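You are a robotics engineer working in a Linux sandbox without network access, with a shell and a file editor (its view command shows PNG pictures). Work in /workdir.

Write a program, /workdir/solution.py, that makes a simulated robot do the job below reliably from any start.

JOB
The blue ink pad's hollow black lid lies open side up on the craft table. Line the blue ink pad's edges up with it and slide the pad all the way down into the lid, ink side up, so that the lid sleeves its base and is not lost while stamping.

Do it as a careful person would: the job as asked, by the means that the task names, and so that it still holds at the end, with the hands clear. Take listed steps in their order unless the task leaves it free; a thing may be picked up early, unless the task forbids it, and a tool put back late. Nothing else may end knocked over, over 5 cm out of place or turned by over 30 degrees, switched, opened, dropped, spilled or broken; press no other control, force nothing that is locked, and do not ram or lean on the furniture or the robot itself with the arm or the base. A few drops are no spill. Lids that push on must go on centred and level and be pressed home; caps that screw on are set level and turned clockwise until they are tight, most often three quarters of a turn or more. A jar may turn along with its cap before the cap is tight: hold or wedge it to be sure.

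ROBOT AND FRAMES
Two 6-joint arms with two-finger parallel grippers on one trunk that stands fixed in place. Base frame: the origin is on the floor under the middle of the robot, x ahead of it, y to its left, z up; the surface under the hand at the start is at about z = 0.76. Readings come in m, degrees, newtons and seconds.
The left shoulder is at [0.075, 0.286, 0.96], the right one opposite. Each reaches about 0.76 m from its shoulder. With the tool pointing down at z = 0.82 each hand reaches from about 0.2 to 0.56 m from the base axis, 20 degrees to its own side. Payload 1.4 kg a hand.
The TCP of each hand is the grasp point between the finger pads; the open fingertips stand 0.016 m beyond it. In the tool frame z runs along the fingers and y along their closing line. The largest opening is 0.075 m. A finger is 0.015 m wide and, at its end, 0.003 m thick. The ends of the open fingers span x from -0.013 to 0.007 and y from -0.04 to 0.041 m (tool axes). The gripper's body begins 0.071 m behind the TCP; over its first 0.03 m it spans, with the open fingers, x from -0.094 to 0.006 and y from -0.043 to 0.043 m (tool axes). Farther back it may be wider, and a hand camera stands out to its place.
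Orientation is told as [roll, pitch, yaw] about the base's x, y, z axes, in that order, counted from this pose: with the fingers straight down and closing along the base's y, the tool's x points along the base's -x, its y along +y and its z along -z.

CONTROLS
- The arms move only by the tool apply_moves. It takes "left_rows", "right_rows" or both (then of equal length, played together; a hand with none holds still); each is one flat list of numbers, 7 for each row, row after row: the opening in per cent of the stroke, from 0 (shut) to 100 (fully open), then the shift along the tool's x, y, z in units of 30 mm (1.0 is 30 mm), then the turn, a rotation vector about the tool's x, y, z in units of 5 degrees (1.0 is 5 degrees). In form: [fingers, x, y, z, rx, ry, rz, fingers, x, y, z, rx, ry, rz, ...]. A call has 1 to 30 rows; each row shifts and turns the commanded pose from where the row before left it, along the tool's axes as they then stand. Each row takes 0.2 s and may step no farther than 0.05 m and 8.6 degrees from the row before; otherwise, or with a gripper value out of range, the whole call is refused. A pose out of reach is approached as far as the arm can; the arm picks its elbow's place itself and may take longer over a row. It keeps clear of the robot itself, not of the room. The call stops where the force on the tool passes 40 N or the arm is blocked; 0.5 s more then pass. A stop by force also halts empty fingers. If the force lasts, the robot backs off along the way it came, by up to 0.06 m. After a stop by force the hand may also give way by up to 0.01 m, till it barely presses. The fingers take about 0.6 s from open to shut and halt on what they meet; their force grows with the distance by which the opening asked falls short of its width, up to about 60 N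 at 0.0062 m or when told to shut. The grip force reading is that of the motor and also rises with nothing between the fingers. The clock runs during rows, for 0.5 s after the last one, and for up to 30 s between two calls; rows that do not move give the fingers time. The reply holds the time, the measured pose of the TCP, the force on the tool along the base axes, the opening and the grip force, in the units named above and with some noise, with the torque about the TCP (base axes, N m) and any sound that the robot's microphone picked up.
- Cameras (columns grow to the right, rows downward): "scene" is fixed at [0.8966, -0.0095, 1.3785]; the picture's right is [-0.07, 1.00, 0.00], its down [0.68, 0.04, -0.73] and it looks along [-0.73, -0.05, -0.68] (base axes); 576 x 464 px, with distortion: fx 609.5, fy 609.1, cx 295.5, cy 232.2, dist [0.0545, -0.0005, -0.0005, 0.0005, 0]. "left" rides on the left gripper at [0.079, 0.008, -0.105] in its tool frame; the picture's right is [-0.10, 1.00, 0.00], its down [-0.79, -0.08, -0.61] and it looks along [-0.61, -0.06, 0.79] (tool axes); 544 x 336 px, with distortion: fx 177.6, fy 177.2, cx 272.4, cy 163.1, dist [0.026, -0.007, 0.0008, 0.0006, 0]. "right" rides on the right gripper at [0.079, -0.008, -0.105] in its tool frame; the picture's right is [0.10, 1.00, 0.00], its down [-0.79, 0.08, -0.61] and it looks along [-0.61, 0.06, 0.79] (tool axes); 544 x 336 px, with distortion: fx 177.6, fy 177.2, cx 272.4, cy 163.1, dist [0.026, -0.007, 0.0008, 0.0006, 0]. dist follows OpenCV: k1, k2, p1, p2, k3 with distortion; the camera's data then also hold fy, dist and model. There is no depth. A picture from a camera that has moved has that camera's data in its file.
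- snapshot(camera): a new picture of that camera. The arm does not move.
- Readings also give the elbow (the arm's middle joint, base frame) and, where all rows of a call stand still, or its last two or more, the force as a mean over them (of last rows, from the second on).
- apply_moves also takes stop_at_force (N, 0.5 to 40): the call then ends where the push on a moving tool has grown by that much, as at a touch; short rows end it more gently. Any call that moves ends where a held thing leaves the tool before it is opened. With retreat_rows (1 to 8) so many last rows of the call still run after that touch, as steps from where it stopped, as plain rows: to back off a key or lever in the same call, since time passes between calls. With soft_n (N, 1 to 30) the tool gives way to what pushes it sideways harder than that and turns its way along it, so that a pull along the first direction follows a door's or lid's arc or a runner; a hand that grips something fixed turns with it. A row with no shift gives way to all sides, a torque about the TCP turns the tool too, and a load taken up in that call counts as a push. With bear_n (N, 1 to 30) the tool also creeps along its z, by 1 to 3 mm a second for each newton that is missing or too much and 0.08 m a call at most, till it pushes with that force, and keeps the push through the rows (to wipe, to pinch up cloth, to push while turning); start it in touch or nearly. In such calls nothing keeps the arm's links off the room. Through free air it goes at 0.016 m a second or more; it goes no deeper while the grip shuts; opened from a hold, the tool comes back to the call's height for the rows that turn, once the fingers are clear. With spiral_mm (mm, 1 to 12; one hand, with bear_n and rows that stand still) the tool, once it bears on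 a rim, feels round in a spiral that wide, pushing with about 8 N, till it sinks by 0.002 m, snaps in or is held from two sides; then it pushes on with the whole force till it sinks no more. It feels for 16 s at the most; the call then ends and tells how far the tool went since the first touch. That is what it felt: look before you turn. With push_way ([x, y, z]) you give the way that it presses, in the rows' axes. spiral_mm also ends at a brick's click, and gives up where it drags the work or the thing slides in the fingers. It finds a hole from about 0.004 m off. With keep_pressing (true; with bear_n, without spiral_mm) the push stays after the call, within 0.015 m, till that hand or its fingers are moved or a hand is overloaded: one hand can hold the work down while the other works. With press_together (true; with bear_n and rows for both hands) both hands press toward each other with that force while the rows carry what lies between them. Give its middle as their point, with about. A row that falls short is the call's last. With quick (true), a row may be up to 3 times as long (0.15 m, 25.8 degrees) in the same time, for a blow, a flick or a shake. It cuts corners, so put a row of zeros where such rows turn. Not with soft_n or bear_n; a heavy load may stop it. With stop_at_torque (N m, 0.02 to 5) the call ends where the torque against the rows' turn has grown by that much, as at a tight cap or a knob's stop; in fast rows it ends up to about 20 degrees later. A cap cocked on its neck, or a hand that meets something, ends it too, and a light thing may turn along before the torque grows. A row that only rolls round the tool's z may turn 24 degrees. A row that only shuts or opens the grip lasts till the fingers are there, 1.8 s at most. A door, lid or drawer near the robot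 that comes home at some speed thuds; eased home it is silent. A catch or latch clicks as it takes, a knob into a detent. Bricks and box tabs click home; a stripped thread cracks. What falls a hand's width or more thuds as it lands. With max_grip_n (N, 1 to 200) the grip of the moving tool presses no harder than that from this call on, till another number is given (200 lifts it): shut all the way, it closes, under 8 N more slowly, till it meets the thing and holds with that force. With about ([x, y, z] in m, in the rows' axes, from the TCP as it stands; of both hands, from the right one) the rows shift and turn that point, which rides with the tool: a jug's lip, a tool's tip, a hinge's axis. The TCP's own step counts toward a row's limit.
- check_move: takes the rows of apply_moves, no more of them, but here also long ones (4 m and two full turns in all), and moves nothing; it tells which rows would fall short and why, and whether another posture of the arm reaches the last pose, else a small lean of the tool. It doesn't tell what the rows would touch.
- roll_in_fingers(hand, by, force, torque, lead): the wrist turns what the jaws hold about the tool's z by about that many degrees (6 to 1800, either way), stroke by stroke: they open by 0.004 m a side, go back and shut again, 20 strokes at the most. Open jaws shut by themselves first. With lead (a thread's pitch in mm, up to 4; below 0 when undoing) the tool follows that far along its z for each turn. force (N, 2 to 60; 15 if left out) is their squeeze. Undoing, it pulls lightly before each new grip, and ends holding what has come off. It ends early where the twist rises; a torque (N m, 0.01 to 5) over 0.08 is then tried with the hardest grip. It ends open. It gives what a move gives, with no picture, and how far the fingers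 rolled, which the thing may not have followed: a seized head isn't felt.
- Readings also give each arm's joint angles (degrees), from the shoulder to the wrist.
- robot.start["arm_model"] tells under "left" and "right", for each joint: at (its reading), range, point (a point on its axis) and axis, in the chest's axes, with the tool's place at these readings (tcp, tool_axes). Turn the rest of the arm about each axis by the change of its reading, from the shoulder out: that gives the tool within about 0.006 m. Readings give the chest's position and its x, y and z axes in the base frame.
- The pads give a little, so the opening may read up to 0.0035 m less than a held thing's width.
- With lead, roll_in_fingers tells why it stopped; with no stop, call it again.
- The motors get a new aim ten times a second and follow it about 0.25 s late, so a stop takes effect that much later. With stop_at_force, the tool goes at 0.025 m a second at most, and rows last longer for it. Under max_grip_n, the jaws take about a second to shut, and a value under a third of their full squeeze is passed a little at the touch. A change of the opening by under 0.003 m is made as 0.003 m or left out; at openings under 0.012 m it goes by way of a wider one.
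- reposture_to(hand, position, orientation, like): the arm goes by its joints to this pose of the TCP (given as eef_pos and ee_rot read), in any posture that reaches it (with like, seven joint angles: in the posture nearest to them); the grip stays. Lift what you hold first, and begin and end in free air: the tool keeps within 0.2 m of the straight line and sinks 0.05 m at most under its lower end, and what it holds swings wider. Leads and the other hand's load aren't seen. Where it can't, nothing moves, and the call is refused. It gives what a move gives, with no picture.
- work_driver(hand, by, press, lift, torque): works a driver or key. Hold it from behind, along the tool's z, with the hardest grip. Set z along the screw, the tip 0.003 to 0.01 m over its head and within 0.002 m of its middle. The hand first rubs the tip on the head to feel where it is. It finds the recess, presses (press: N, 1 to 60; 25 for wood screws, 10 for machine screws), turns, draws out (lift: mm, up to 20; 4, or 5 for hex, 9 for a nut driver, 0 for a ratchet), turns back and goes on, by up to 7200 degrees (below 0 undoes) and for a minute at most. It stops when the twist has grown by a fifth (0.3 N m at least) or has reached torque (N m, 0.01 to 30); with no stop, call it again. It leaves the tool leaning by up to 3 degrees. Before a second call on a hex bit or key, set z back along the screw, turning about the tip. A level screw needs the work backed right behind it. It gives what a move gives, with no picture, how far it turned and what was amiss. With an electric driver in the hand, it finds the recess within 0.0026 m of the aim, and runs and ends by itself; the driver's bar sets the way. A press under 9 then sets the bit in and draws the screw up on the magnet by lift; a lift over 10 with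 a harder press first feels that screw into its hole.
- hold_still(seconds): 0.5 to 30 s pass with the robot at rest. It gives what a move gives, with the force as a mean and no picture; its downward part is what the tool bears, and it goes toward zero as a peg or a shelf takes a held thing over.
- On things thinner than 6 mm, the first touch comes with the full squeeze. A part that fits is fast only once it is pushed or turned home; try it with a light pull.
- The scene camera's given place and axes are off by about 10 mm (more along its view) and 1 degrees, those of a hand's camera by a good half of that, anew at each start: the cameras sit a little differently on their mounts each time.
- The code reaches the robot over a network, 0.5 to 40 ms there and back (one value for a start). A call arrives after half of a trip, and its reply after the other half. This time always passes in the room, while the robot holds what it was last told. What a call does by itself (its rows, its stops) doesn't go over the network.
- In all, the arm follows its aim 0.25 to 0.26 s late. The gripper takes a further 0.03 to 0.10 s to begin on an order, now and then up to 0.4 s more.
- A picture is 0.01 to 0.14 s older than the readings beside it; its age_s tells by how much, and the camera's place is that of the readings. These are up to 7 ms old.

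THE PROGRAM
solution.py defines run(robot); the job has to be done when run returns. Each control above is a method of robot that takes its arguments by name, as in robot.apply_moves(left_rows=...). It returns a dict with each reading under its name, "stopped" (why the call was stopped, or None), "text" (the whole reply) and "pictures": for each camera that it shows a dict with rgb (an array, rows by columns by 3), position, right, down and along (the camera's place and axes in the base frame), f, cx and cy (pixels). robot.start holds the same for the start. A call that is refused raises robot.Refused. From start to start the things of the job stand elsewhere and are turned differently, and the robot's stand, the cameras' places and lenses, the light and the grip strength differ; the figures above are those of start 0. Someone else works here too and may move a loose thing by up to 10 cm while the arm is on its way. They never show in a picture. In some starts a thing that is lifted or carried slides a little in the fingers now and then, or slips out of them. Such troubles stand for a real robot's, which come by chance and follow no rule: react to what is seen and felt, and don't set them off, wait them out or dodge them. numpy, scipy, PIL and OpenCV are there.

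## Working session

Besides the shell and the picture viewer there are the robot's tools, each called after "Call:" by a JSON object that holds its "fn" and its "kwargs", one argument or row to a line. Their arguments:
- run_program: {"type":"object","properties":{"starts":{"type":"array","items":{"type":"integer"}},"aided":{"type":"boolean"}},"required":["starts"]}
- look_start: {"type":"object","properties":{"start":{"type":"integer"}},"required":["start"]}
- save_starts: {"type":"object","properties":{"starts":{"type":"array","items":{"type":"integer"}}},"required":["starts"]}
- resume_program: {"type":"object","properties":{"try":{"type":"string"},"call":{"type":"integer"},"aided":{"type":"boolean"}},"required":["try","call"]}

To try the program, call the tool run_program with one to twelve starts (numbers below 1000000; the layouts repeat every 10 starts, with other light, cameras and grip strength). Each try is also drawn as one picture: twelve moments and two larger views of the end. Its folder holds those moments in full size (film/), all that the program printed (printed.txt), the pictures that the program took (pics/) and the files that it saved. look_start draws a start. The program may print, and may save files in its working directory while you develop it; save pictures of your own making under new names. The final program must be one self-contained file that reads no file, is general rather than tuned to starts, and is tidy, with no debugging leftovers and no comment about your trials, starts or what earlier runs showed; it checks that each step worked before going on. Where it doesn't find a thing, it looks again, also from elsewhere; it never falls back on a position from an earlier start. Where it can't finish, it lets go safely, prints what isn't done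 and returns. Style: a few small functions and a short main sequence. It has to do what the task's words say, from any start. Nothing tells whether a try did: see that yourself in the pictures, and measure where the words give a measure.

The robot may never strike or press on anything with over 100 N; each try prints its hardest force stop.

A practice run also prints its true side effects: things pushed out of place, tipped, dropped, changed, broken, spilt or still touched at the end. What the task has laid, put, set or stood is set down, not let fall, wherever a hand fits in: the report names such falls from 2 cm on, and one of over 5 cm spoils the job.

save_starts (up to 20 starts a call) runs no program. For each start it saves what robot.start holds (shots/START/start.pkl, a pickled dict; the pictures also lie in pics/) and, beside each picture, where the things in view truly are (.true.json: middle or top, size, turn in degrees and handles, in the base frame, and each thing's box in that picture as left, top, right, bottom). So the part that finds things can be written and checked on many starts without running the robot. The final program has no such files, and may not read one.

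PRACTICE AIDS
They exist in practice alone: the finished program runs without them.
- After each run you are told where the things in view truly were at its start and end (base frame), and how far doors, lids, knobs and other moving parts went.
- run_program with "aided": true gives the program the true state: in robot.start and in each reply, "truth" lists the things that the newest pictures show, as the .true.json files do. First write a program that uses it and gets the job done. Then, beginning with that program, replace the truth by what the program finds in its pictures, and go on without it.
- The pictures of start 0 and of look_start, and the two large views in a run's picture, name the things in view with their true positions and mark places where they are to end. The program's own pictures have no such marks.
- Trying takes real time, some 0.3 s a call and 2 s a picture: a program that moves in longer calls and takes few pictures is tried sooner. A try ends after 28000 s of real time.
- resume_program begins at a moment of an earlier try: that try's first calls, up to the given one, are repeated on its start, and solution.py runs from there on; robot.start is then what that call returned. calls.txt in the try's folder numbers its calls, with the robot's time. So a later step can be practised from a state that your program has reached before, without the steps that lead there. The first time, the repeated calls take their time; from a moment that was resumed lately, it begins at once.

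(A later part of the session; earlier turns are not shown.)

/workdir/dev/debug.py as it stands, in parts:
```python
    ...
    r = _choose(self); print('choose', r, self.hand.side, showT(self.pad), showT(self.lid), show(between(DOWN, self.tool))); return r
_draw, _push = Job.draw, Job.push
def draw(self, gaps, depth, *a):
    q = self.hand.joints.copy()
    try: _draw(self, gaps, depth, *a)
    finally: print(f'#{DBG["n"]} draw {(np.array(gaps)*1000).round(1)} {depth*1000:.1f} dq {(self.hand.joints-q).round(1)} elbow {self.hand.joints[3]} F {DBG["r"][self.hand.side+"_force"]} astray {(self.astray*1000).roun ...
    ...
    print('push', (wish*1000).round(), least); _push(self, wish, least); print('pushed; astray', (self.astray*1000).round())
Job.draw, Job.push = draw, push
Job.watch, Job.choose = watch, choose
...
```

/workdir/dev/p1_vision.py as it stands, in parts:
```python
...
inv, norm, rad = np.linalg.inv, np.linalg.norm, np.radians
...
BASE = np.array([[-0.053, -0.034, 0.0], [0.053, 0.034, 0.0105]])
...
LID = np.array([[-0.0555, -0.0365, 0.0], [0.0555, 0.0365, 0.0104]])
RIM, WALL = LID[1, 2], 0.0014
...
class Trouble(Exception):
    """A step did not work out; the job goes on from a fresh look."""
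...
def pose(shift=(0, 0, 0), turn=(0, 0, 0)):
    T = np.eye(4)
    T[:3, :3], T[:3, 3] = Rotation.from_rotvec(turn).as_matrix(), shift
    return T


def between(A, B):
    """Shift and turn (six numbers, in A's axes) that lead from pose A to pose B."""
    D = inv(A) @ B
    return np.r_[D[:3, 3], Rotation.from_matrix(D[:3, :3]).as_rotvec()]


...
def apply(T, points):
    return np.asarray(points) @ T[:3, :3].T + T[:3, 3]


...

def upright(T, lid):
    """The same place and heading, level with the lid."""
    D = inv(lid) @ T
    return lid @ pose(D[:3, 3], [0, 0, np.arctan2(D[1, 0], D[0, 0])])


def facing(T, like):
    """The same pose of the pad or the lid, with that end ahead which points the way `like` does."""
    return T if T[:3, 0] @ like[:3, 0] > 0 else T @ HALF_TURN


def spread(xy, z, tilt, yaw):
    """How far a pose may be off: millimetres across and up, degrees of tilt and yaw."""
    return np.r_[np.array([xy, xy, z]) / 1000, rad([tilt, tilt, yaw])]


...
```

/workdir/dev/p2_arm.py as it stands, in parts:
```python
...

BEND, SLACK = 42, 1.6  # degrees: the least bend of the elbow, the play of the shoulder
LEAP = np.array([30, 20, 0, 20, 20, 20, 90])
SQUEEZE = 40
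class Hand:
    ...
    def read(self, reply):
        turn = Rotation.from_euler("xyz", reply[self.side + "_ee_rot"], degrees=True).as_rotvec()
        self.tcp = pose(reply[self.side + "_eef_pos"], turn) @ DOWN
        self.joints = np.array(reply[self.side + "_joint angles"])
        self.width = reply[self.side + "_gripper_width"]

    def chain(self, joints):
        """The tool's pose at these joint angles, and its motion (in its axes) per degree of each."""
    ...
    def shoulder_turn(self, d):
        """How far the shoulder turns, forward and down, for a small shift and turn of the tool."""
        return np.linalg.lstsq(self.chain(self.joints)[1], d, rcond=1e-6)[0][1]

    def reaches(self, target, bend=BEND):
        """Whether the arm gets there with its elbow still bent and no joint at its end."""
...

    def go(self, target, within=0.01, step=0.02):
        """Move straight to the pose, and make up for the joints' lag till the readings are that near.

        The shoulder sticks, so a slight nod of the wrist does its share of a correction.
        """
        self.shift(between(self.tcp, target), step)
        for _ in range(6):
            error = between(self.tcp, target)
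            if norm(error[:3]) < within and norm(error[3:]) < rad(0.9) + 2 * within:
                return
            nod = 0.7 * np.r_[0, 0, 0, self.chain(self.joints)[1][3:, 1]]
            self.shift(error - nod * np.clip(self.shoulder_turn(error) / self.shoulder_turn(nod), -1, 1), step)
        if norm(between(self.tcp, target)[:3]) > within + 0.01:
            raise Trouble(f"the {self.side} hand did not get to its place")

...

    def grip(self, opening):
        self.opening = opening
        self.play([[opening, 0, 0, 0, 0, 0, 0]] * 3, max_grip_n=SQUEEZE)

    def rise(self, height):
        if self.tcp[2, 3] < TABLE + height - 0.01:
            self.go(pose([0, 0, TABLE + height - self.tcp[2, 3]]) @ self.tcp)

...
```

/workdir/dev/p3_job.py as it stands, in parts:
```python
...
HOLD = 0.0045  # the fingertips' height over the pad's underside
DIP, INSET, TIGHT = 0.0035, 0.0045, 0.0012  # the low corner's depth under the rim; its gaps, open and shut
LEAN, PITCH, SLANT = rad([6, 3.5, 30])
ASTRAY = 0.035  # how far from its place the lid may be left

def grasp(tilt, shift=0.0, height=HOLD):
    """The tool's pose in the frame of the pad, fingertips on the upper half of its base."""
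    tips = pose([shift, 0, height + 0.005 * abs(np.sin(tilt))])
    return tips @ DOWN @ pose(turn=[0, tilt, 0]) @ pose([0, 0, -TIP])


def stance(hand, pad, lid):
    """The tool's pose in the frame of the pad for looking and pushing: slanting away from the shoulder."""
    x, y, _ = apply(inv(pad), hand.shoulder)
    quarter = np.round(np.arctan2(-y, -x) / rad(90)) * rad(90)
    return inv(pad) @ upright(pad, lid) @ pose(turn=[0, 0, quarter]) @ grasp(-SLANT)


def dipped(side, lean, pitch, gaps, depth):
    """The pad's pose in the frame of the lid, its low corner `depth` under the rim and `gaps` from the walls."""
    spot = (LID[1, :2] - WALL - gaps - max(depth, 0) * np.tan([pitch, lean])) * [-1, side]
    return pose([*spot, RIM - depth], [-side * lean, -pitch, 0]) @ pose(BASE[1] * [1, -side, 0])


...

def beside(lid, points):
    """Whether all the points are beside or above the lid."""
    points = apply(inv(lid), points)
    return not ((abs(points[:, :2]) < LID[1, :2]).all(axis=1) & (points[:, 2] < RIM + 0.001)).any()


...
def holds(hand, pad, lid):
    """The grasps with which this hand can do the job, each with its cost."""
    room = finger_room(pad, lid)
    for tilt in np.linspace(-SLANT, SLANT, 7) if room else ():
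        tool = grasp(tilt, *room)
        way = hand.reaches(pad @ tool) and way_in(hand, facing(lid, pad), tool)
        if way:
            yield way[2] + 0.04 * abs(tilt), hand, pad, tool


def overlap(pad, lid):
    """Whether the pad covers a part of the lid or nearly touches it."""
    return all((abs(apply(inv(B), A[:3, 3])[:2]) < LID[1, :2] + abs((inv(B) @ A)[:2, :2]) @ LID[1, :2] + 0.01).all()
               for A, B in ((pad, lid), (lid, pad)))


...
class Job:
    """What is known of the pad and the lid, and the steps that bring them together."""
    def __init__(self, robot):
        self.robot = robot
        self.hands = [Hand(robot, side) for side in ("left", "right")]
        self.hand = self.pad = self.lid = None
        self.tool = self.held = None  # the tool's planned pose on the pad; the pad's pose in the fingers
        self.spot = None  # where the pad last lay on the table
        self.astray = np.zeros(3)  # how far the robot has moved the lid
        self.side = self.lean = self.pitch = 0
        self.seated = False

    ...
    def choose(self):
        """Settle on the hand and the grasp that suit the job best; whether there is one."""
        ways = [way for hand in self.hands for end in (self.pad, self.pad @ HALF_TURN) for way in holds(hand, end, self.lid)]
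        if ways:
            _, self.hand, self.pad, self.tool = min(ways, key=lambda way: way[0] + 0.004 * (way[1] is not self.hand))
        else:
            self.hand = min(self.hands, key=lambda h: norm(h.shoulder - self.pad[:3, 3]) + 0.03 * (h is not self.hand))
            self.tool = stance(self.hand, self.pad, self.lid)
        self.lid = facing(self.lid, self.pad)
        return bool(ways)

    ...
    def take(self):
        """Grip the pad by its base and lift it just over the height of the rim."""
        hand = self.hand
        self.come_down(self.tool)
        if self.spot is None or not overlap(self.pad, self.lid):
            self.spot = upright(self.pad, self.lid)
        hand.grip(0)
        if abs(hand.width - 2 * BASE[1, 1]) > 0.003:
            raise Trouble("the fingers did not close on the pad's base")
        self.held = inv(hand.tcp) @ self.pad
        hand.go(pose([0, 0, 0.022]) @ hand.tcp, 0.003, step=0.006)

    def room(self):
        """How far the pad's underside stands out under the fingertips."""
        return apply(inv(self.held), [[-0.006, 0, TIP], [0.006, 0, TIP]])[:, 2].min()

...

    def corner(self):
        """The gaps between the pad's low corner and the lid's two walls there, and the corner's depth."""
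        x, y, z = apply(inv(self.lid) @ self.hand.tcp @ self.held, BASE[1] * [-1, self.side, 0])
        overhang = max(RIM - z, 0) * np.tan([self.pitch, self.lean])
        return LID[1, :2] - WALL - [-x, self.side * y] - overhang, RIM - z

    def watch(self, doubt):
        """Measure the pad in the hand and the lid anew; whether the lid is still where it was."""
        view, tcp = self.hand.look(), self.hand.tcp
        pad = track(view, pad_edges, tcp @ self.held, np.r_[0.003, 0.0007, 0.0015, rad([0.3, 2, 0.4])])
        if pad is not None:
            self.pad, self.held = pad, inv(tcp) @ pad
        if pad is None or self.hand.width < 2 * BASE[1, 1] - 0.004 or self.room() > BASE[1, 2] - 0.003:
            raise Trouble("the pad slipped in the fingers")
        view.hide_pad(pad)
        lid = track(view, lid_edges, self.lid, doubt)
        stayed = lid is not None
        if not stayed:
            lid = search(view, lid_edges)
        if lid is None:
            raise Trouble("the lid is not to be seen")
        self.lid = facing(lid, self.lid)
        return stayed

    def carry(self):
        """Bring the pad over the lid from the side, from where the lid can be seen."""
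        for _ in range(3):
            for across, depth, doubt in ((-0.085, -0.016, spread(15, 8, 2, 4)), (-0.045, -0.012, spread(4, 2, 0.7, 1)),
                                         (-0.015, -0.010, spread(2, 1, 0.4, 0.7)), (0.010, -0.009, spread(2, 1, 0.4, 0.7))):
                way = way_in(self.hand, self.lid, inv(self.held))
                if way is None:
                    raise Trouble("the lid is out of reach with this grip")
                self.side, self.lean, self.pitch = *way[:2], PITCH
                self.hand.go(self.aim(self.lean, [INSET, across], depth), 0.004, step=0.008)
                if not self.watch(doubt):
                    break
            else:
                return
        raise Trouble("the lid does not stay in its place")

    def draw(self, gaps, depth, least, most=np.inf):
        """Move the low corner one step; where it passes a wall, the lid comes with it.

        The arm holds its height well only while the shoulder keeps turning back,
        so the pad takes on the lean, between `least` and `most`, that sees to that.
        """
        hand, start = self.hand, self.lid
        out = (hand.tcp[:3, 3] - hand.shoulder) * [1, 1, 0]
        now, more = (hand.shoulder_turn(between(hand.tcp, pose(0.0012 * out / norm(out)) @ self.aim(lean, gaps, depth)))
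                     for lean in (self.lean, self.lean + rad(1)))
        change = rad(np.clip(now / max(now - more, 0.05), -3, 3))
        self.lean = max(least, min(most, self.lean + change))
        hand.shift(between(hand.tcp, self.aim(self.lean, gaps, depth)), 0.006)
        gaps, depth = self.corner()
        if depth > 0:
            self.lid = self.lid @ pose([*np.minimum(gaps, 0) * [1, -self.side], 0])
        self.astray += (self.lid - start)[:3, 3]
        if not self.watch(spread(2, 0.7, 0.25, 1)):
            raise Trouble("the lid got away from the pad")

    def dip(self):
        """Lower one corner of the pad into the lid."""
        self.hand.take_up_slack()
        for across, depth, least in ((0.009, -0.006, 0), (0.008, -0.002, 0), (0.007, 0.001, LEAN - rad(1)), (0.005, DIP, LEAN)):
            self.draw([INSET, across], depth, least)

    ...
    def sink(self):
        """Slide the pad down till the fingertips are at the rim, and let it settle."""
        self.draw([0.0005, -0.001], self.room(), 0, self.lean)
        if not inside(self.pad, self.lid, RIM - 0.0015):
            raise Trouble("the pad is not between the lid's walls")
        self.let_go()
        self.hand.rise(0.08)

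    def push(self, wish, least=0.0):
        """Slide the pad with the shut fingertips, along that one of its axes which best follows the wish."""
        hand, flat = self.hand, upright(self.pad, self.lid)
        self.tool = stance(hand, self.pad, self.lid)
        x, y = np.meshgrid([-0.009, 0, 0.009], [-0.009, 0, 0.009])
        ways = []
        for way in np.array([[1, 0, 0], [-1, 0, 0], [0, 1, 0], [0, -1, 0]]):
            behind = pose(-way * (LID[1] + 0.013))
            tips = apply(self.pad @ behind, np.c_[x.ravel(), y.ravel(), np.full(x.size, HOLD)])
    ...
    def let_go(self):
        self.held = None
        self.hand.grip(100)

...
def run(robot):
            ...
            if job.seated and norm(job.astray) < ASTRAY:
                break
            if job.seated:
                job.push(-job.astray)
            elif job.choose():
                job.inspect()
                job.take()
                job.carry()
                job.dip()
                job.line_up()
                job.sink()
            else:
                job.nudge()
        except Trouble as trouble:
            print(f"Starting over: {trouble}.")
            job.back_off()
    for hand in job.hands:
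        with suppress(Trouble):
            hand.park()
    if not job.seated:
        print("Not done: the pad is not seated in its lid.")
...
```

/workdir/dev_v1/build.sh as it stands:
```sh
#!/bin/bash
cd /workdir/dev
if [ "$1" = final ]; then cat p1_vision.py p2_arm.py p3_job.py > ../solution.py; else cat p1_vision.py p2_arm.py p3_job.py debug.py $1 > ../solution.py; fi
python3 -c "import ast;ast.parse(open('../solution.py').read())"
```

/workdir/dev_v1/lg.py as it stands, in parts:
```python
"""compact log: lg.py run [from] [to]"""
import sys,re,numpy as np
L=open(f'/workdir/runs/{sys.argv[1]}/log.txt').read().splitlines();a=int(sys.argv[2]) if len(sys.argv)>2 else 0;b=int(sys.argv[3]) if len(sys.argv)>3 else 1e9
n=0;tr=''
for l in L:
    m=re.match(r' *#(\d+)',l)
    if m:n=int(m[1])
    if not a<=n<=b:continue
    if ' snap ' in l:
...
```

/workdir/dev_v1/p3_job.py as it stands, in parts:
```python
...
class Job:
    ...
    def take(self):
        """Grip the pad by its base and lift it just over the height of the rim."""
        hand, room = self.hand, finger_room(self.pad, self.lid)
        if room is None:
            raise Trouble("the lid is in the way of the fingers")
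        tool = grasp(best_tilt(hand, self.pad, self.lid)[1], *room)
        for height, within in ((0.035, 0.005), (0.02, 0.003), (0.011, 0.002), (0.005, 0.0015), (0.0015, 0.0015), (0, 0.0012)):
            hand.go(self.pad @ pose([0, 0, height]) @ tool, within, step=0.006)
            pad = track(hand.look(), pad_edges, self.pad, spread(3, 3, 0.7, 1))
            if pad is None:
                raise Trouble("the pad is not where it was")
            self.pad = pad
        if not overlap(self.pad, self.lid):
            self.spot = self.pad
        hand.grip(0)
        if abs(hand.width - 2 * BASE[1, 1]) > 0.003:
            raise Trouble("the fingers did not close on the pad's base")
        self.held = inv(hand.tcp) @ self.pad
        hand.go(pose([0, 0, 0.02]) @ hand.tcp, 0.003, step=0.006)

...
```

```bash
cd /workdir; mkdir -p dev_v2; cp dev/*.py dev_v2/; python3 - <<'E'
import re
p='/workdir/dev/p2_arm.py';s=open(p).read()
s=s.replace('''BEND, SLACK = 42, 1.6  # degrees: the least bend of the elbow, the play of the shoulder
''','''BEND = 38  # the least bend of the elbow, in degrees
''')
a=s.index('    def go(self');b=s.index('    def grip(self')
s=s[:a]+'''    def swing(self, d, most, step):
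        """Shift the tool a little.  The shoulder sticks, so the wrist nods in its place, by up to `most` degrees."""
        nod = np.r_[0, 0, 0, self.chain(self.joints)[1][3:, 1]]
        self.shift(d - nod * np.clip(self.shoulder_turn(d) / self.shoulder_turn(nod), -most, most), step)

    def go(self, target, within=0.01, step=0.02):
        """Move straight to the pose, and make up for the joints' lag till the readings are that near."""
        self.shift(between(self.tcp, target), step)
        for _ in range(6):
            error = between(self.tcp, target)
            if norm(error[:3]) < within and norm(error[3:]) < rad(0.9) + 2 * within:
                return
            self.swing(error, 0.7, step)
        if norm(between(self.tcp, target)[:3]) > within + 0.01:
            raise Trouble(f"the {self.side} hand did not get to its place")

'''+s[b:]
open(p,'w').write(s)

p='/workdir/dev/p3_job.py';s=open(p).read()
s=s.replace('''DIP, INSET, TIGHT = 0.0035, 0.0045, 0.0012  # the low corner's depth under the rim; its gaps, open and shut
LEAN, PITCH, SLANT = rad([6, 3.5, 30])
''','''INSET, TIGHT = np.array([0.004, 0.0035]), 0.0015  # the gaps between the low corner and the walls, open and shut
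PRESS = 0.010  # how far under the rim the arm aims, so that it bears lightly on the lid
LEAN, PITCH, SLANT = rad([3.5, 2, 30])
''')
a=s.index('def dipped');b=s.index('def beside')
s=s[:a]+'''def tipped(side, lean, gaps, height):
    """The pad's pose in the frame of the lid, its low corner `height` over the rim and `gaps` from the walls."""
    spot = (LID[1, :2] - WALL - gaps) * [-1, side]
    return pose([*spot, RIM + height], [-side * lean, -PITCH, 0]) @ pose(BASE[1] * [1, -side, 0])


def way_in(hand, lid, tool):
    """Which long edge goes in first, and how far the pad must lean for the hand to reach; or None."""
    side = np.sign(apply(inv(lid), hand.shoulder)[1])
    for lean in np.arange(LEAN, rad(40), rad(2)):
        if hand.reaches(lid @ tipped(side, lean, INSET, 0.009) @ tool):
            return side, lean
    return None


'''+s[b:]
s=s.replace("yield way[2] + 0.04 * abs(tilt), hand, pad, tool","yield way[1] + 0.15 * abs(tilt), hand, pad, tool")
s=s.replace("way[0] + 0.004 * (way[1] is not self.hand)","way[0] + rad(1) * (way[1] is not self.hand)")
s=s.replace("self.side = self.lean = self.pitch = 0","self.side = self.lean = 0")
s=s.replace('''            self.spot = upright(self.pad, self.lid)
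''','''            self.spot = upright(self.pad, self.lid)
''')
a=s.index('    def room(self');b=s.index('    def watch(self')
s=s[:a]+'''    def corner(self):
        """The gaps between the pad's low corner and the lid's two walls there, and the corner's depth."""
        pad = inv(self.lid) @ self.pad
        corner = apply(pad, BASE[1] * [-1, self.side, 0])
        depth = RIM - corner[2]
        return LID[1, :2] - WALL - (corner[:2] + max(depth, 0) * pad[:2, 2]) * [-1, self.side], depth

'''+s[b:]
s=s.replace(" or self.room() > BASE[1, 2] - 0.003:",":")
a=s.index('    def carry(self');b=s.index('    def push(self')
s=s[:a]+'''    def carry(self):
        """Bring the pad over the lid from the side, from where the lid can be seen."""
        for _ in range(3):
            for aside, height, doubt in ((0.085, 0.016, spread(15, 8, 2, 4)), (0.045, 0.012, spread(4, 2, 0.7, 1)),
                                         (0.018, 0.010, spread(2, 1, 0.4, 0.7)), (0, 0.008, spread(2, 1, 0.4, 0.7)),
                                         (0, 0.004, spread(2, 1, 0.4, 0.7))):
                way = way_in(self.hand, self.lid, inv(self.held))
                if way is None:
                    raise Trouble("the lid is out of reach with this grip")
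                self.side, self.lean = way
                place = self.lid @ tipped(*way, INSET - [0, aside], height)
                self.hand.go(place @ inv(self.held), 0.004 if aside else 0.002, step=0.008)
                if not self.watch(doubt):
                    break
            else:
                return
        raise Trouble("the lid does not stay in its place")

    def step(self, gaps, down=0.0):
        """Move the low corner to these gaps from the walls, with the edges parallel to the lid's."""
        hand, lid = self.hand, self.lid
        corner = apply(inv(lid) @ self.pad, BASE[1] * [-1, self.side, 0])
        shift = np.r_[(self.corner()[0] - gaps) * [-1, self.side], 0]
        turn = [0, 0, -between(lid, upright(self.pad, lid))[5]]
        move = lid @ pose(corner + shift - [0, 0, down], turn) @ pose(-corner) @ inv(lid)
        hand.swing(between(hand.tcp, move @ hand.tcp), 0 if down else 2, 0.003)
        if not self.watch(spread(2, 0.7, 0.25, 1)):
            raise Trouble("the lid got away from the pad")

    def line_up(self):
        """Bear on the lid with the low corner inside, and slide that corner into the lid's own."""
        self.step(INSET, PRESS - self.corner()[1])
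        for _ in range(6):
            gaps, depth = self.corner()
            if depth > 0.0015 and (gaps < TIGHT).all():
                return
            self.step(np.where(gaps < TIGHT, gaps, -0.001) if depth > 0.0015 else INSET)

'''+s[b:]
s=s.replace('''                job.dip()
                job.line_up()
                job.sink()
''','''                job.line_up()
                job.let_go()
                job.hand.rise(0.08)
''')
open(p,'w').write(s)

p='/workdir/dev/debug.py';s=open(p).read()
s=s.replace("_draw, _push = Job.draw, Job.push","_draw, _push = Job.step, Job.push").replace("Job.draw, Job.push = draw, push","Job.step, Job.push = draw, push")
s=s.replace("def draw(self, gaps, depth, *a):","def draw(self, gaps, depth=0.0, *a):")
open(p,'w').write(s)
E
cat dev/t7.py; dev/build.sh; cd dev; python3 t7.py
```

```text
for f in('p1_vision.py','p2_arm.py','p3_job.py'):exec(open(f).read())
import pickle,time,types
s=pickle.load(open('../shots/0/start.pkl','rb'))
rb=types.SimpleNamespace(start=s)
for lid,pad in [((0.53,-0.021),None),((0.566,-0.057),None),((0.53,0.12),None),((0.53,0.05),None),((0.495,0.085),None),((0.636,0.156),None),((0.617,-0.001),(0.41,-0.113)),((0.70,0.12),(0.516,0.064)),((0.636,0.156),(0.6,0.0)),((0.62,0.05),(0.41,-0.042))]:
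    t0=time.time();j=Job(rb)
    j.lid=pose([*lid,.76],[0,0,rad(75)]);j.pad=pose([*(pad or (lid[0]-.12,lid[1]-.092)),.76],[0,0,rad(45)])
    ok=j.choose();w=way_in(j.hand,j.lid,j.tool)
    print(lid,pad,ok,j.hand.side,j.pad[:2,0].round(2),np.degrees(between(DOWN,j.tool)[3:]).round(),w and (w[0],np.degrees(w[1]).round(),w[2]),round(time.time()-t0,1))Traceback (most recent call last):
  File "/workdir/dev/t7.py", line 9, in <module>
    print(lid,pad,ok,j.hand.side,j.pad[:2,0].round(2),np.degrees(between(DOWN,j.tool)[3:]).round(),w and (w[0],np.degrees(w[1]).round(),w[2]),round(time.time()-t0,1))
                                                                                                                                        ~^^^
IndexError: tuple index out of range
```

```bash
cd /workdir; python3 - <<'E'
p='/workdir/dev/p1_vision.py';s=open(p).read()
a=s.index('def upright');b=s.index('def facing')
s=s[:a]+'''def laid(T, other):
    """The same place and heading, flat on the table that the other thing lies on."""
    D = inv(other) @ T
    return other @ pose([*D[:2, 3], 0], [0, 0, np.arctan2(D[1, 0], D[0, 0])])


'''+s[b:]
open(p,'w').write(s)
p='/workdir/dev/p3_job.py';s=open(p).read()
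s=s.replace("return inv(pad) @ upright(pad, lid) @ pose(turn=[0, 0, quarter]) @ grasp(-SLANT)","return pose(turn=between(pad, laid(pad, lid))[3:]) @ pose(turn=[0, 0, quarter]) @ grasp(-SLANT)")
s=s.replace('''        if self.spot is None or not overlap(self.pad, self.lid):
            self.spot = upright(self.pad, self.lid)
''','''        if not overlap(self.pad, self.lid):
            self.spot, self.lid = self.pad, laid(self.lid, self.pad)
        elif self.spot is None:
            self.spot = laid(self.pad, self.lid)
''')
s=s.replace("upright(","laid(")
open(p,'w').write(s)
p='/workdir/dev/t7.py';s=open(p).read()
s=s.replace(",w[2])",")")
open(p,'w').write(s)
E
dev/build.sh; cd dev; python3 t7.py
```

```text
(0.53, -0.021) None True right [0.71 0.71] [  0. -20.   0.] (np.float64(1.0), np.float64(4.0)) 0.2
(0.566, -0.057) None True right [0.71 0.71] [  0. -20.   0.] (np.float64(1.0), np.float64(4.0)) 0.2
(0.53, 0.12) None True left [0.71 0.71] [0. 0. 0.] (np.float64(1.0), np.float64(4.0)) 0.2
(0.53, 0.05) None True left [0.71 0.71] [0. 0. 0.] (np.float64(1.0), np.float64(4.0)) 0.3
(0.495, 0.085) None True left [0.71 0.71] [0. 0. 0.] (np.float64(1.0), np.float64(4.0)) 0.2
(0.636, 0.156) None True left [-0.71 -0.71] [0. 0. 0.] (np.float64(-1.0), np.float64(18.0)) 0.4
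(0.617, -0.001) (0.41, -0.113) True right [0.71 0.71] [  0. -30.   0.] (np.float64(1.0), np.float64(15.0)) 0.3
(0.7, 0.12) (0.516, 0.064) True left [-0.71 -0.71] [0. 0. 0.] (np.float64(-1.0), np.float64(33.0)) 0.6
(0.636, 0.156) (0.6, 0.0) False right [0.71 0.71] [  0. -30.   0.] None 0.2
(0.62, 0.05) (0.41, -0.042) True left [0.71 0.71] [0. 0. 0.] (np.float64(1.0), np.float64(22.0)) 0.9
```

Call:
{"fn": "run_program", "kwargs": {
  "starts": [20,26,29],
  "aided": true
}}

```text
start 20: the program ran to its end; ended at 56 s after 52 calls; force stops 0; side effects: none; picture: runs/013_start20/film.png
truly, at the start (base frame, m): ink pad middle [0.41, -0.113, 0.767], turned -135.0 degrees; ink pad lid middle [0.53, -0.021, 0.765], turned -105.0 degrees; fine paint brush middle [0.492, -0.388, 0.763], turned -41.0 degrees; thin paint brush middle [0.5, -0.408, 0.764], turned -38.0 degrees; medium paint brush middle [0.52, -0.401, 0.765], turned -45.0 degrees; thick paint brush middle [0.494, -0.427, 0.766], turned -30.0 degrees; narrow brush towel middle [0.523, -0.412, 0.76], its own corners [[0.468, -0.304, 0.76], [0.413, -0.362, 0.76], [0.578, -0.52, 0.762], [0.633, -0.463, 0.761]], 100% lying open; practice card middle [0.601, -0.262, 0.76], turned -131.0 degrees; bottom-edge tape strip middle [0.36, -0.53, 0.764], turned -121.0 degrees
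truly, at the end (base frame, m): ink pad middle [0.522, -0.026, 0.768], turned -105.0 degrees; ink pad lid middle [0.524, -0.026, 0.765], turned -105.0 degrees; bottom-edge tape strip middle [0.36, -0.53, 0.764], turned -121.0 degrees; white wax crayon middle [0.418, -0.552, 0.768], turned 48.0 degrees; left-edge tape strip middle [0.449, -0.521, 0.764], turned 149.0 degrees; fine paint brush middle [0.492, -0.388, 0.763], turned -41.0 degrees; large craft mat middle [0.41, -0.57, 0.761], turned -133.0 degrees; watercolour card middle [0.419, -0.566, 0.764], turned -121.0 degrees; thick paint brush middle [0.494, -0.427, 0.766], turned -30.0 degrees; small craft mat middle [0.421, -0.568, 0.762], turned -121.0 degrees; thin paint brush middle [0.5, -0.408, 0.764], turned -38.0 degrees; medium paint brush middle [0.52, -0.401, 0.765], turned -45.0 degrees; crimson paint pan middle [0.24, -0.641, 0.766], turned -146.0 degrees; right-edge tape strip middle [0.392, -0.614, 0.764], turned 149.0 degrees; mixing flap middle [0.174, -0.629, 0.771], turned to 180.0 degrees (shut 0.0, open 180.0); narrow brush towel middle [0.523, -0.412, 0.76], its own corners [[0.468, -0.304, 0.76], [0.413, -0.362, 0.76], [0.578, -0.52, 0.762], [0.633, -0.463, 0.761]], 100% lying open
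truly, parts that move: mixing flap turns from 0 (shut) to 180 (open) degrees: 180 at the start, 180 to 180 on the way, 180 at the end
The pad is seated in its lid.

start 26: the program ran to its end; ended at 129 s after 93 calls; force stops 0; side effects: none; picture: runs/013_start26/film.png
truly, at the start (base frame, m): ink pad middle [0.375, -0.007, 0.767], turned -135.0 degrees; ink pad lid middle [0.495, 0.085, 0.765], turned -105.0 degrees; fine paint brush middle [0.457, -0.282, 0.763], turned -41.0 degrees; practice card middle [0.566, -0.155, 0.76], turned -131.0 degrees; thin paint brush middle [0.465, -0.302, 0.764], turned -38.0 degrees; medium paint brush middle [0.485, -0.295, 0.765], turned -45.0 degrees; thick paint brush middle [0.458, -0.321, 0.766], turned -30.0 degrees; narrow brush towel middle [0.488, -0.306, 0.76], its own corners [[0.433, -0.198, 0.76], [0.378, -0.255, 0.76], [0.543, -0.414, 0.762], [0.598, -0.357, 0.761]], 100% lying open; flat greeting card middle [0.651, -0.042, 0.76], turned -138.0 degrees; bottom-edge tape strip middle [0.325, -0.424, 0.764], turned -121.0 degrees; left-edge tape strip middle [0.414, -0.414, 0.764], turned 149.0 degrees; white wax crayon middle [0.382, -0.446, 0.768], turned 48.0 degrees; watercolour card middle [0.384, -0.46, 0.764], turned -121.0 degrees; small craft mat middle [0.385, -0.462, 0.762], turned -121.0 degrees; large craft mat middle [0.375, -0.464, 0.761], turned -133.0 degrees; sketching pencil middle [0.644, -0.318, 0.763], turned -53.0 degrees
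truly, at the end (base frame, m): ink pad middle [0.475, 0.083, 0.768], turned -104.0 degrees; ink pad lid middle [0.476, 0.084, 0.765], turned -104.0 degrees; bottom-edge tape strip middle [0.325, -0.424, 0.764], turned -121.0 degrees; white wax crayon middle [0.382, -0.446, 0.768], turned 48.0 degrees; large craft mat middle [0.375, -0.464, 0.761], turned -133.0 degrees; watercolour card middle [0.384, -0.46, 0.764], turned -121.0 degrees; small craft mat middle [0.385, -0.462, 0.762], turned -121.0 degrees; right-edge tape strip middle [0.357, -0.508, 0.764], turned 149.0 degrees; left-edge tape strip middle [0.414, -0.414, 0.764], turned 149.0 degrees; crimson paint pan middle [0.205, -0.535, 0.766], turned -146.0 degrees; teal paint pan middle [0.224, -0.564, 0.766], turned -146.0 degrees; dark violet paint pan middle [0.188, -0.546, 0.766], turned -146.0 degrees; mixing flap middle [0.139, -0.522, 0.771], turned to 180.0 degrees (shut 0.0, open 180.0); top-edge tape strip middle [0.443, -0.496, 0.764], turned -121.0 degrees; ochre paint pan middle [0.207, -0.575, 0.766], turned -146.0 degrees; orange pan of yellow paint middle [0.172, -0.557, 0.766], turned -146.0 degrees
truly, parts that move: mixing flap turns from 0 (shut) to 180 (open) degrees: 180 at the start, 180 to 180 on the way, 180 at the end
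Starting over: the pad is not where it was.
Starting over: the lid is not where it was.
The pad is seated in its lid.

start 29: the program ran to its end; ended at 96 s after 92 calls; force stops 0; side effects: none; picture: runs/013_start29/film.png
truly, at the start (base frame, m): ink pad middle [0.516, 0.064, 0.767], turned -135.0 degrees; ink pad lid middle [0.636, 0.156, 0.765], turned -105.0 degrees; bottom-edge tape strip middle [0.466, -0.353, 0.764], turned -121.0 degrees; fine paint brush middle [0.598, -0.211, 0.763], turned -41.0 degrees; thin paint brush middle [0.606, -0.231, 0.764], turned -38.0 degrees
truly, at the end (base frame, m): ink pad middle [0.629, 0.151, 0.768], turned -106.0 degrees; ink pad lid middle [0.63, 0.151, 0.765], turned -107.0 degrees; mixing flap middle [0.281, -0.452, 0.771], turned to 180.0 degrees (shut 0.0, open 180.0); dark violet paint pan middle [0.329, -0.476, 0.766], turned -146.0 degrees; crimson paint pan middle [0.346, -0.464, 0.766], turned -146.0 degrees; orange pan of yellow paint middle [0.313, -0.486, 0.766], turned -146.0 degrees; pink paint pan middle [0.295, -0.499, 0.766], turned -146.0 degrees; dark indigo paint pan middle [0.281, -0.508, 0.766], turned -146.0 degrees; watercolour tin middle [0.317, -0.505, 0.766], turned -146.0 degrees; brown paint pan middle [0.268, -0.517, 0.766], turned -146.0 degrees; ochre paint pan middle [0.349, -0.505, 0.766], turned -146.0 degrees; teal paint pan middle [0.365, -0.494, 0.766], turned -146.0 degrees; blue paint pan middle [0.334, -0.515, 0.766], turned -146.0 degrees; olive pan of lemon paint middle [0.319, -0.525, 0.766], turned -146.0 degrees; red paint pan middle [0.305, -0.534, 0.766], turned -146.0 degrees; dark green paint pan middle [0.289, -0.545, 0.766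], turned -146.0 degrees
truly, parts that move: mixing flap turns from 0 (shut) to 180 (open) degrees: 180 at the start, 180 to 180 on the way, 180 at the end
Starting over: the pad is not where it was.
The pad is seated in its lid.
```

```bash
cd /workdir; for r in 20 26 29; do echo == $r; python3 dev/lg.py 013_start$r -d | sed -e 's/ H \[.*\] TRUE/ TRUE/' -e 's/ astray.*//' | grep -v "^[0-9]* choose" | cut -c1-170; done
```

```text
== 20
7 inside False [-119.8   89.1    4.7] [ -0.2   0.6 -29.6] t 12.5 TRUE d(-120,92) low 0 t0 dy-30 lid[530 -21]
9 inside False [-119.8   89.1    4.7] [ -0.2   0.6 -29.6] t 13.5 TRUE d(-120,92) low 0 t0 dy-30 lid[530 -21]
20 grip 0 0.0671 35.3 
26 True gaps [4.4 -89.8] depth -18.8 lean 3.5 P [3.1 90.9 34.2] [-4.5 -2.5 -0.2] TRUE d(3,91) low 29 t5 dy0 lid[530 -21]
29 True gaps [7. -42.2] depth -11.5 lean 3.5 P [6.2 43.9 25.5] [-3.1 -1.9 0.5] TRUE d(6,44) low 21 t3 dy1 lid[530 -21]
31 True gaps [6.3 -14.2] depth -11.1 lean 3.5 P [5.1 15.4 25.5] [-3.3 -2.1 -0.1] TRUE d(4,16) low 21 t4 dy0 lid[530 -21]
33 True gaps [4.8 4. ] depth -7.5 lean 3.5 P [3.6 -2.8 21.8] [-3.5 -2. -0. ] TRUE d(3,-2) low 18 t4 dy0 lid[530 -21]
36 True gaps [3.7 3.3] depth -3.1 lean 3.5 P [2.5 -2.1 17.4] [-3.4 -2. -0.1] TRUE d(1,-2) low 13 t4 dy0 lid[530 -21]
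38 True gaps [6.2 4.9] depth 3.5 lean 3.5 P [5.2 -3.8 11.6] [-3.8 -2.7 0. ] TRUE d(5,-4) low 7 t4 dy0 lid[530 -21]
#38 draw [4. 3.5] 13.1 dq [ 0. 0.2 0. 1.3 -2.3 -0.2 0. ] elbow 50.9 F [-2.7, -2.0, 2.8]
40 True gaps [5.5 4.2] depth 3.8 lean 3.5 P [4.4 -3.2 11.3] [-3.6 -2.9 0. ] TRUE d(4,-3) low 6 t4 dy0 lid[530 -21]
#40 draw [-1. -1.] 0.0 dq [-0.1 -0.3 0. 0.7 -0.3 -0.3 0. ] elbow 51.6 F [7.5, 5.0, 2.4]
42 True gaps [0.4 0. ] depth 2.6 lean 3.5 P [-0.7 1. 9.5] [-1.4 -0.9 -0.1] TRUE d(-1,2) low 8 t1 dy0 lid[525 -25]
#42 draw [-1. -1.] 0.0 dq [-0.1 0.1 0. -0.4 3.2 0. -0.2] elbow 51.2 F [-0.3, -0.2, 0.4]
42 grip 100 0.075 0.1 
49 inside True [-0.8  0.1  1.3] [-0.9 -0.2  0.2] t 50.3 TRUE d(-1,2) low 1 t0 dy0 lid[524 -26]
52 The pad is seated in its lid. 
== 26
7 inside False [-123.8   96.3   -2.7] [  0.3   0.8 -29.7] t 13.6 TRUE d(-120,92) low 0 t0 dy-30 lid[495  85]
9 inside False [-123.8   96.3   -2.7] [  0.3   0.8 -29.7] t 14.6 TRUE d(-120,92) low 0 t0 dy-30 lid[495  85]
11 Starting over: the pad is not where it was. 
11 grip 100 0.075 0.1 
17 inside False [-87. 142.  -0.] [ -0.6   0.2 -32. ] t 23.2 TRUE d(-87,141) low 0 t0 dy-32 lid[495  85]
19 inside False [-87. 142.  -0.] [ -0.6   0.2 -32. ] t 24.2 TRUE d(-87,141) low 0 t0 dy-32 lid[495  85]
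31 grip 0 0.0672 33.7 
36 True gaps [-0.1 -78. ] depth -23.9 lean 3.5 P [-1.6 78.7 37.8] [-4.2 -1. -0.6] TRUE d(-3,79) low 33 t4 dy-1 lid[495  85]
39 True gaps [3.3 -38.1] depth -14.7 lean 3.5 P [2.4 39.7 29.3] [-4.3 -1.7 0.3] TRUE d(2,40) low 24 t5 dy0 lid[495  85]
41 True gaps [2.2 -15.2] depth -8.8 lean 3.5 P [1.2 16.7 23.1] [-3.3 -2.1 0.3] TRUE d(1,17) low 18 t4 dy0 lid[495  85]
43 True gaps [3.6 4.8] depth -7.6 lean 3.5 P [2.4 -3.7 22.2] [-3.7 -2.1 -0.1] TRUE d(2,-4) low 18 t4 dy0 lid[495  85]
46 True gaps [5.8 3.2] depth -3.5 lean 3.5 P [4.5 -2.1 17.9] [-3.5 -2.1 -0.2] TRUE d(5,-2) low 13 t4 dy0 lid[495  85]
48 True gaps [6.3 3.8] depth 3.4 lean 3.5 P [5.2 -2.7 11.1] [-3.6 -2.2 0. ] TRUE d(5,-2) low 7 t4 dy0 lid[495  85]
#48 draw [4. 3.5] 13.5 dq [ 0.1 0.7 0. 0.4 -1.2 0.1 0. ] elbow 73.5 F [-1.7, 0.2, 3.4]
50 True gaps [6.1 4.7] depth 3.7 lean 3.5 P [5.4 -3.2 11.2] [-3.6 -2.6 0.5] TRUE d(5,-3) low 6 t4 dy1 lid[495  85]
#50 draw [-1. -1.] 0.0 dq [ 0.4 0. 0. -0.1 0.1 0.4 0.8] elbow 73.4 F [-3.5, 2.6, 3.7]
52 True gaps [-1.9 3.5] depth 3.1 lean 3.5 P [-3. -2.6 11.2] [-3.5 -2.1 -0.1] TRUE d(-1,-1) low 6 t4 dy0 lid[493  81]
#52 draw [-1. -1.] 0.0 dq [ 1. 0.1 0. 0. 0.1 -0.5 0.9] elbow 73.4 F [3.6, -0.5, 1.7]
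54 True gaps [0.2 3.4] depth 2.5 lean 3.5 P [-0.9 -2.5 11.4] [-2.8 -2. -0.1] TRUE d(-1,-2) low 7 t3 dy0 lid[491  81]
#54 draw [-1.9 -1. ] 0.0 dq [ 0.1 0.2 0. -0.5 1. 0. 0.2] elbow 72.9 F [-4.4, 2.9, 2.0]
56 True gaps [0.1 3.4] depth 2.2 lean 3.5 P [-1. -2.4 11. ] [-2.6 -1.3 -0.1] TRUE d(-1,-1) low 7 t3 dy0 lid[491  80]
#56 draw [ 0.2 -1. ] 0.0 dq [ 0.1 -0.1 0. 0.3 0. -0.1 0.3] elbow 73.2 F [7.3, -2.3, 2.0]
58 True gaps [0.2 3.3] depth 1.0 lean 3.5 P [-0.9 -2.3 11.1] [-1.3 -1. -0.1] TRUE d(-1,-1) low 8 t2 dy0 lid[486  80]
#58 draw [ 0.1 -1. ] 0.0 dq [ 0.1 0.1 0. -0.2 1.3 -0.5 0.2] elbow 73.0 F [-4.0, 2.9, 1.5]
60 True gaps [0.2 3.2] depth 0.7 lean 3.5 P [-1. -2.3 11.4] [-1.4 -1. -0.2] TRUE d(-0,-2) low 8 t2 dy0 lid[485  80]
#60 draw [4. 3.5] 0.0 dq [-0.1 -0.1 0. 0.1 0. 0.1 -0.2] elbow 73.1 F [1.2, 0.5, 2.3]
60 grip 100 0.075 0.0 
66 Starting over: the lid is not where it was. 
66 grip 100 0.075 0.0 
91 inside True [-0.6  0.5  1.4] [-0.8 -0.2  0.1] t 124.8 TRUE d(-1,1) low 1 t0 dy0 lid[476  84]
93 The pad is seated in its lid. 
== 29
3   !! left hand out of reach, approached as far as the arm can row 1 (row 1: joint 4 at its end (1 is at the shoulder); short by 0.017 m and 2.0 degrees) 
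12   !! left hand out of reach, approached as far as the arm can row 2 (row 2: joint 4 at its end (1 is at the shoulder); short by 0.009 m and 0.0 degrees) 
12   !! left hand out of reach, approached as far as the arm can row 1 (row 1: joint 4 at its end (1 is at the shoulder); short by 0.008 m and 2.0 degrees) 
12   !! left hand out of reach, approached as far as the arm can row 1 (row 1: joint 4 at its end (1 is at the shoulder); short by 0.007 m and 1.0 degrees) 
12   !! left hand out of reach, approached as far as the arm can row 1 (row 1: joint 4 at its end (1 is at the shoulder); short by 0.015 m and 2.0 degrees) 
12   !! left hand out of reach, approached as far as the arm can row 1 (row 1: joint 4 at its end (1 is at the shoulder); short by 0.013 m and 2.0 degrees) 
12   !! left hand out of reach, approached as far as the arm can row 1 (row 1: joint 4 at its end (1 is at the shoulder); short by 0.013 m and 2.0 degrees) 
12   !! left hand out of reach, approached as far as the arm can row 1 (row 1: joint 4 at its end (1 is at the shoulder); short by 0.011 m and 1.0 degrees) 
26 Starting over: the pad is not where it was. 
26 grip 100 0.0751 0.0 
28   !! left hand out of reach, approached as far as the arm can row 2 (row 2: joint 4 at its end (1 is at the shoulder); short by 0.008 m and 0.0 degrees) 
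28   !! left hand out of reach, approached as far as the arm can row 2 (row 2: joint 4 at its end (1 is at the shoulder); short by 0.011 m and 4.0 degrees) 
28   !! left hand out of reach, approached as far as the arm can row 1 (row 1: joint 4 at its end (1 is at the shoulder); short by 0.007 m and 1.0 degrees) 
41 inside False [-62.6 183.5  -1.2] [ -0.6   1.9 -33.1] t 49.7 TRUE d(-64,169) low 0 t0 dy-31 lid[636 156]
43 inside False [-62.6 183.5  -1.2] [ -0.6   1.9 -33.1] t 50.9 TRUE d(-64,169) low 0 t0 dy-31 lid[636 156]
63 grip 0 0.0672 34.4 
68 True gaps [-2.6 -66.5] depth -15.7 lean 19.5 P [-3.2 70.7 37.9] [-19.3 -0.8 1.1] TRUE d(-4,71) low 25 t19 dy1 lid[636 156]
71 True gaps [5.5 -39.8] depth -12.8 lean 17.5 P [4.3 43. 35.5] [-17.9 -2.2 0.2] TRUE d(4,44) low 23 t18 dy1 lid[636 156]
73 True gaps [6.3 -12.5] depth -11.1 lean 17.5 P [5. 15.6 34.1] [-18.2 -2.2 -0. ] TRUE d(4,18) low 21 t18 dy1 lid[636 156]
75 True gaps [3.4 2.1] depth -8.8 lean 17.5 P [2.1 0.7 30.9] [-17.1 -1.8 -0.1] TRUE d(2,1) low 18 t17 dy0 lid[636 156]
77 True gaps [3.1 4.6] depth -4.1 lean 17.5 P [1.8 -1.7 26.4] [-17.2 -2.1 -0. ] TRUE d(1,0) low 12 t17 dy0 lid[636 156]
79 True gaps [2.8 4.2] depth 3.9 lean 17.5 P [1.7 -2.3 18.9] [-17.6 -2.4 0.1] TRUE d(1,-1) low 5 t18 dy0 lid[637 156]
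#79 draw [4. 3.5] 14.1 dq [-0.1 0.3 0. 1.3 -2. -0.1 0.1] elbow 46.2 F [7.8, 0.1, 2.9]
81 True gaps [2.8 3.6] depth 5.3 lean 17.5 P [1.6 -2.2 18.3] [-17.7 -3.1 -0.2] TRUE d(1,-1) low 4 t18 dy0 lid[637 156]
#81 draw [-1. -1.] 0.0 dq [ 0.1 -0.1 0. 0.5 -0.5 0.1 -0.4] elbow 46.7 F [2.2, 0.9, 1.5]
83 True gaps [1.7 -0.1] depth 4.3 lean 17.5 P [0.7 2. 18.3] [-16.2 -3. 0.3] TRUE d(1,4) low 5 t16 dy1 lid[636 155]
#83 draw [-1. -1.] 0.0 dq [ 0.1 0.1 0. -0.8 2.1 -0.1 0. ] elbow 45.9 F [-6.4, 1.9, 1.2]
85 True gaps [0.3 -0.2] depth 6.0 lean 17.5 P [-1. 1.1 16.4] [-16.1 -2.8 -0.2] TRUE d(-1,3) low 2 t16 dy1 lid[632 152]
#85 draw [-1. -0.1] 0.0 dq [ 0.5 0.1 0. 0.4 -0.3 -0.1 -0.3] elbow 46.3 F [9.5, -1.8, -0.6]
85 grip 100 0.0751 0.1 
90 inside True [-0.3  0.4  1.4] [-0.6  0.   0.1] t 91.7 TRUE d(-0,1) low 1 t0 dy1 lid[630 151]
92 The pad is seated in its lid. 
```

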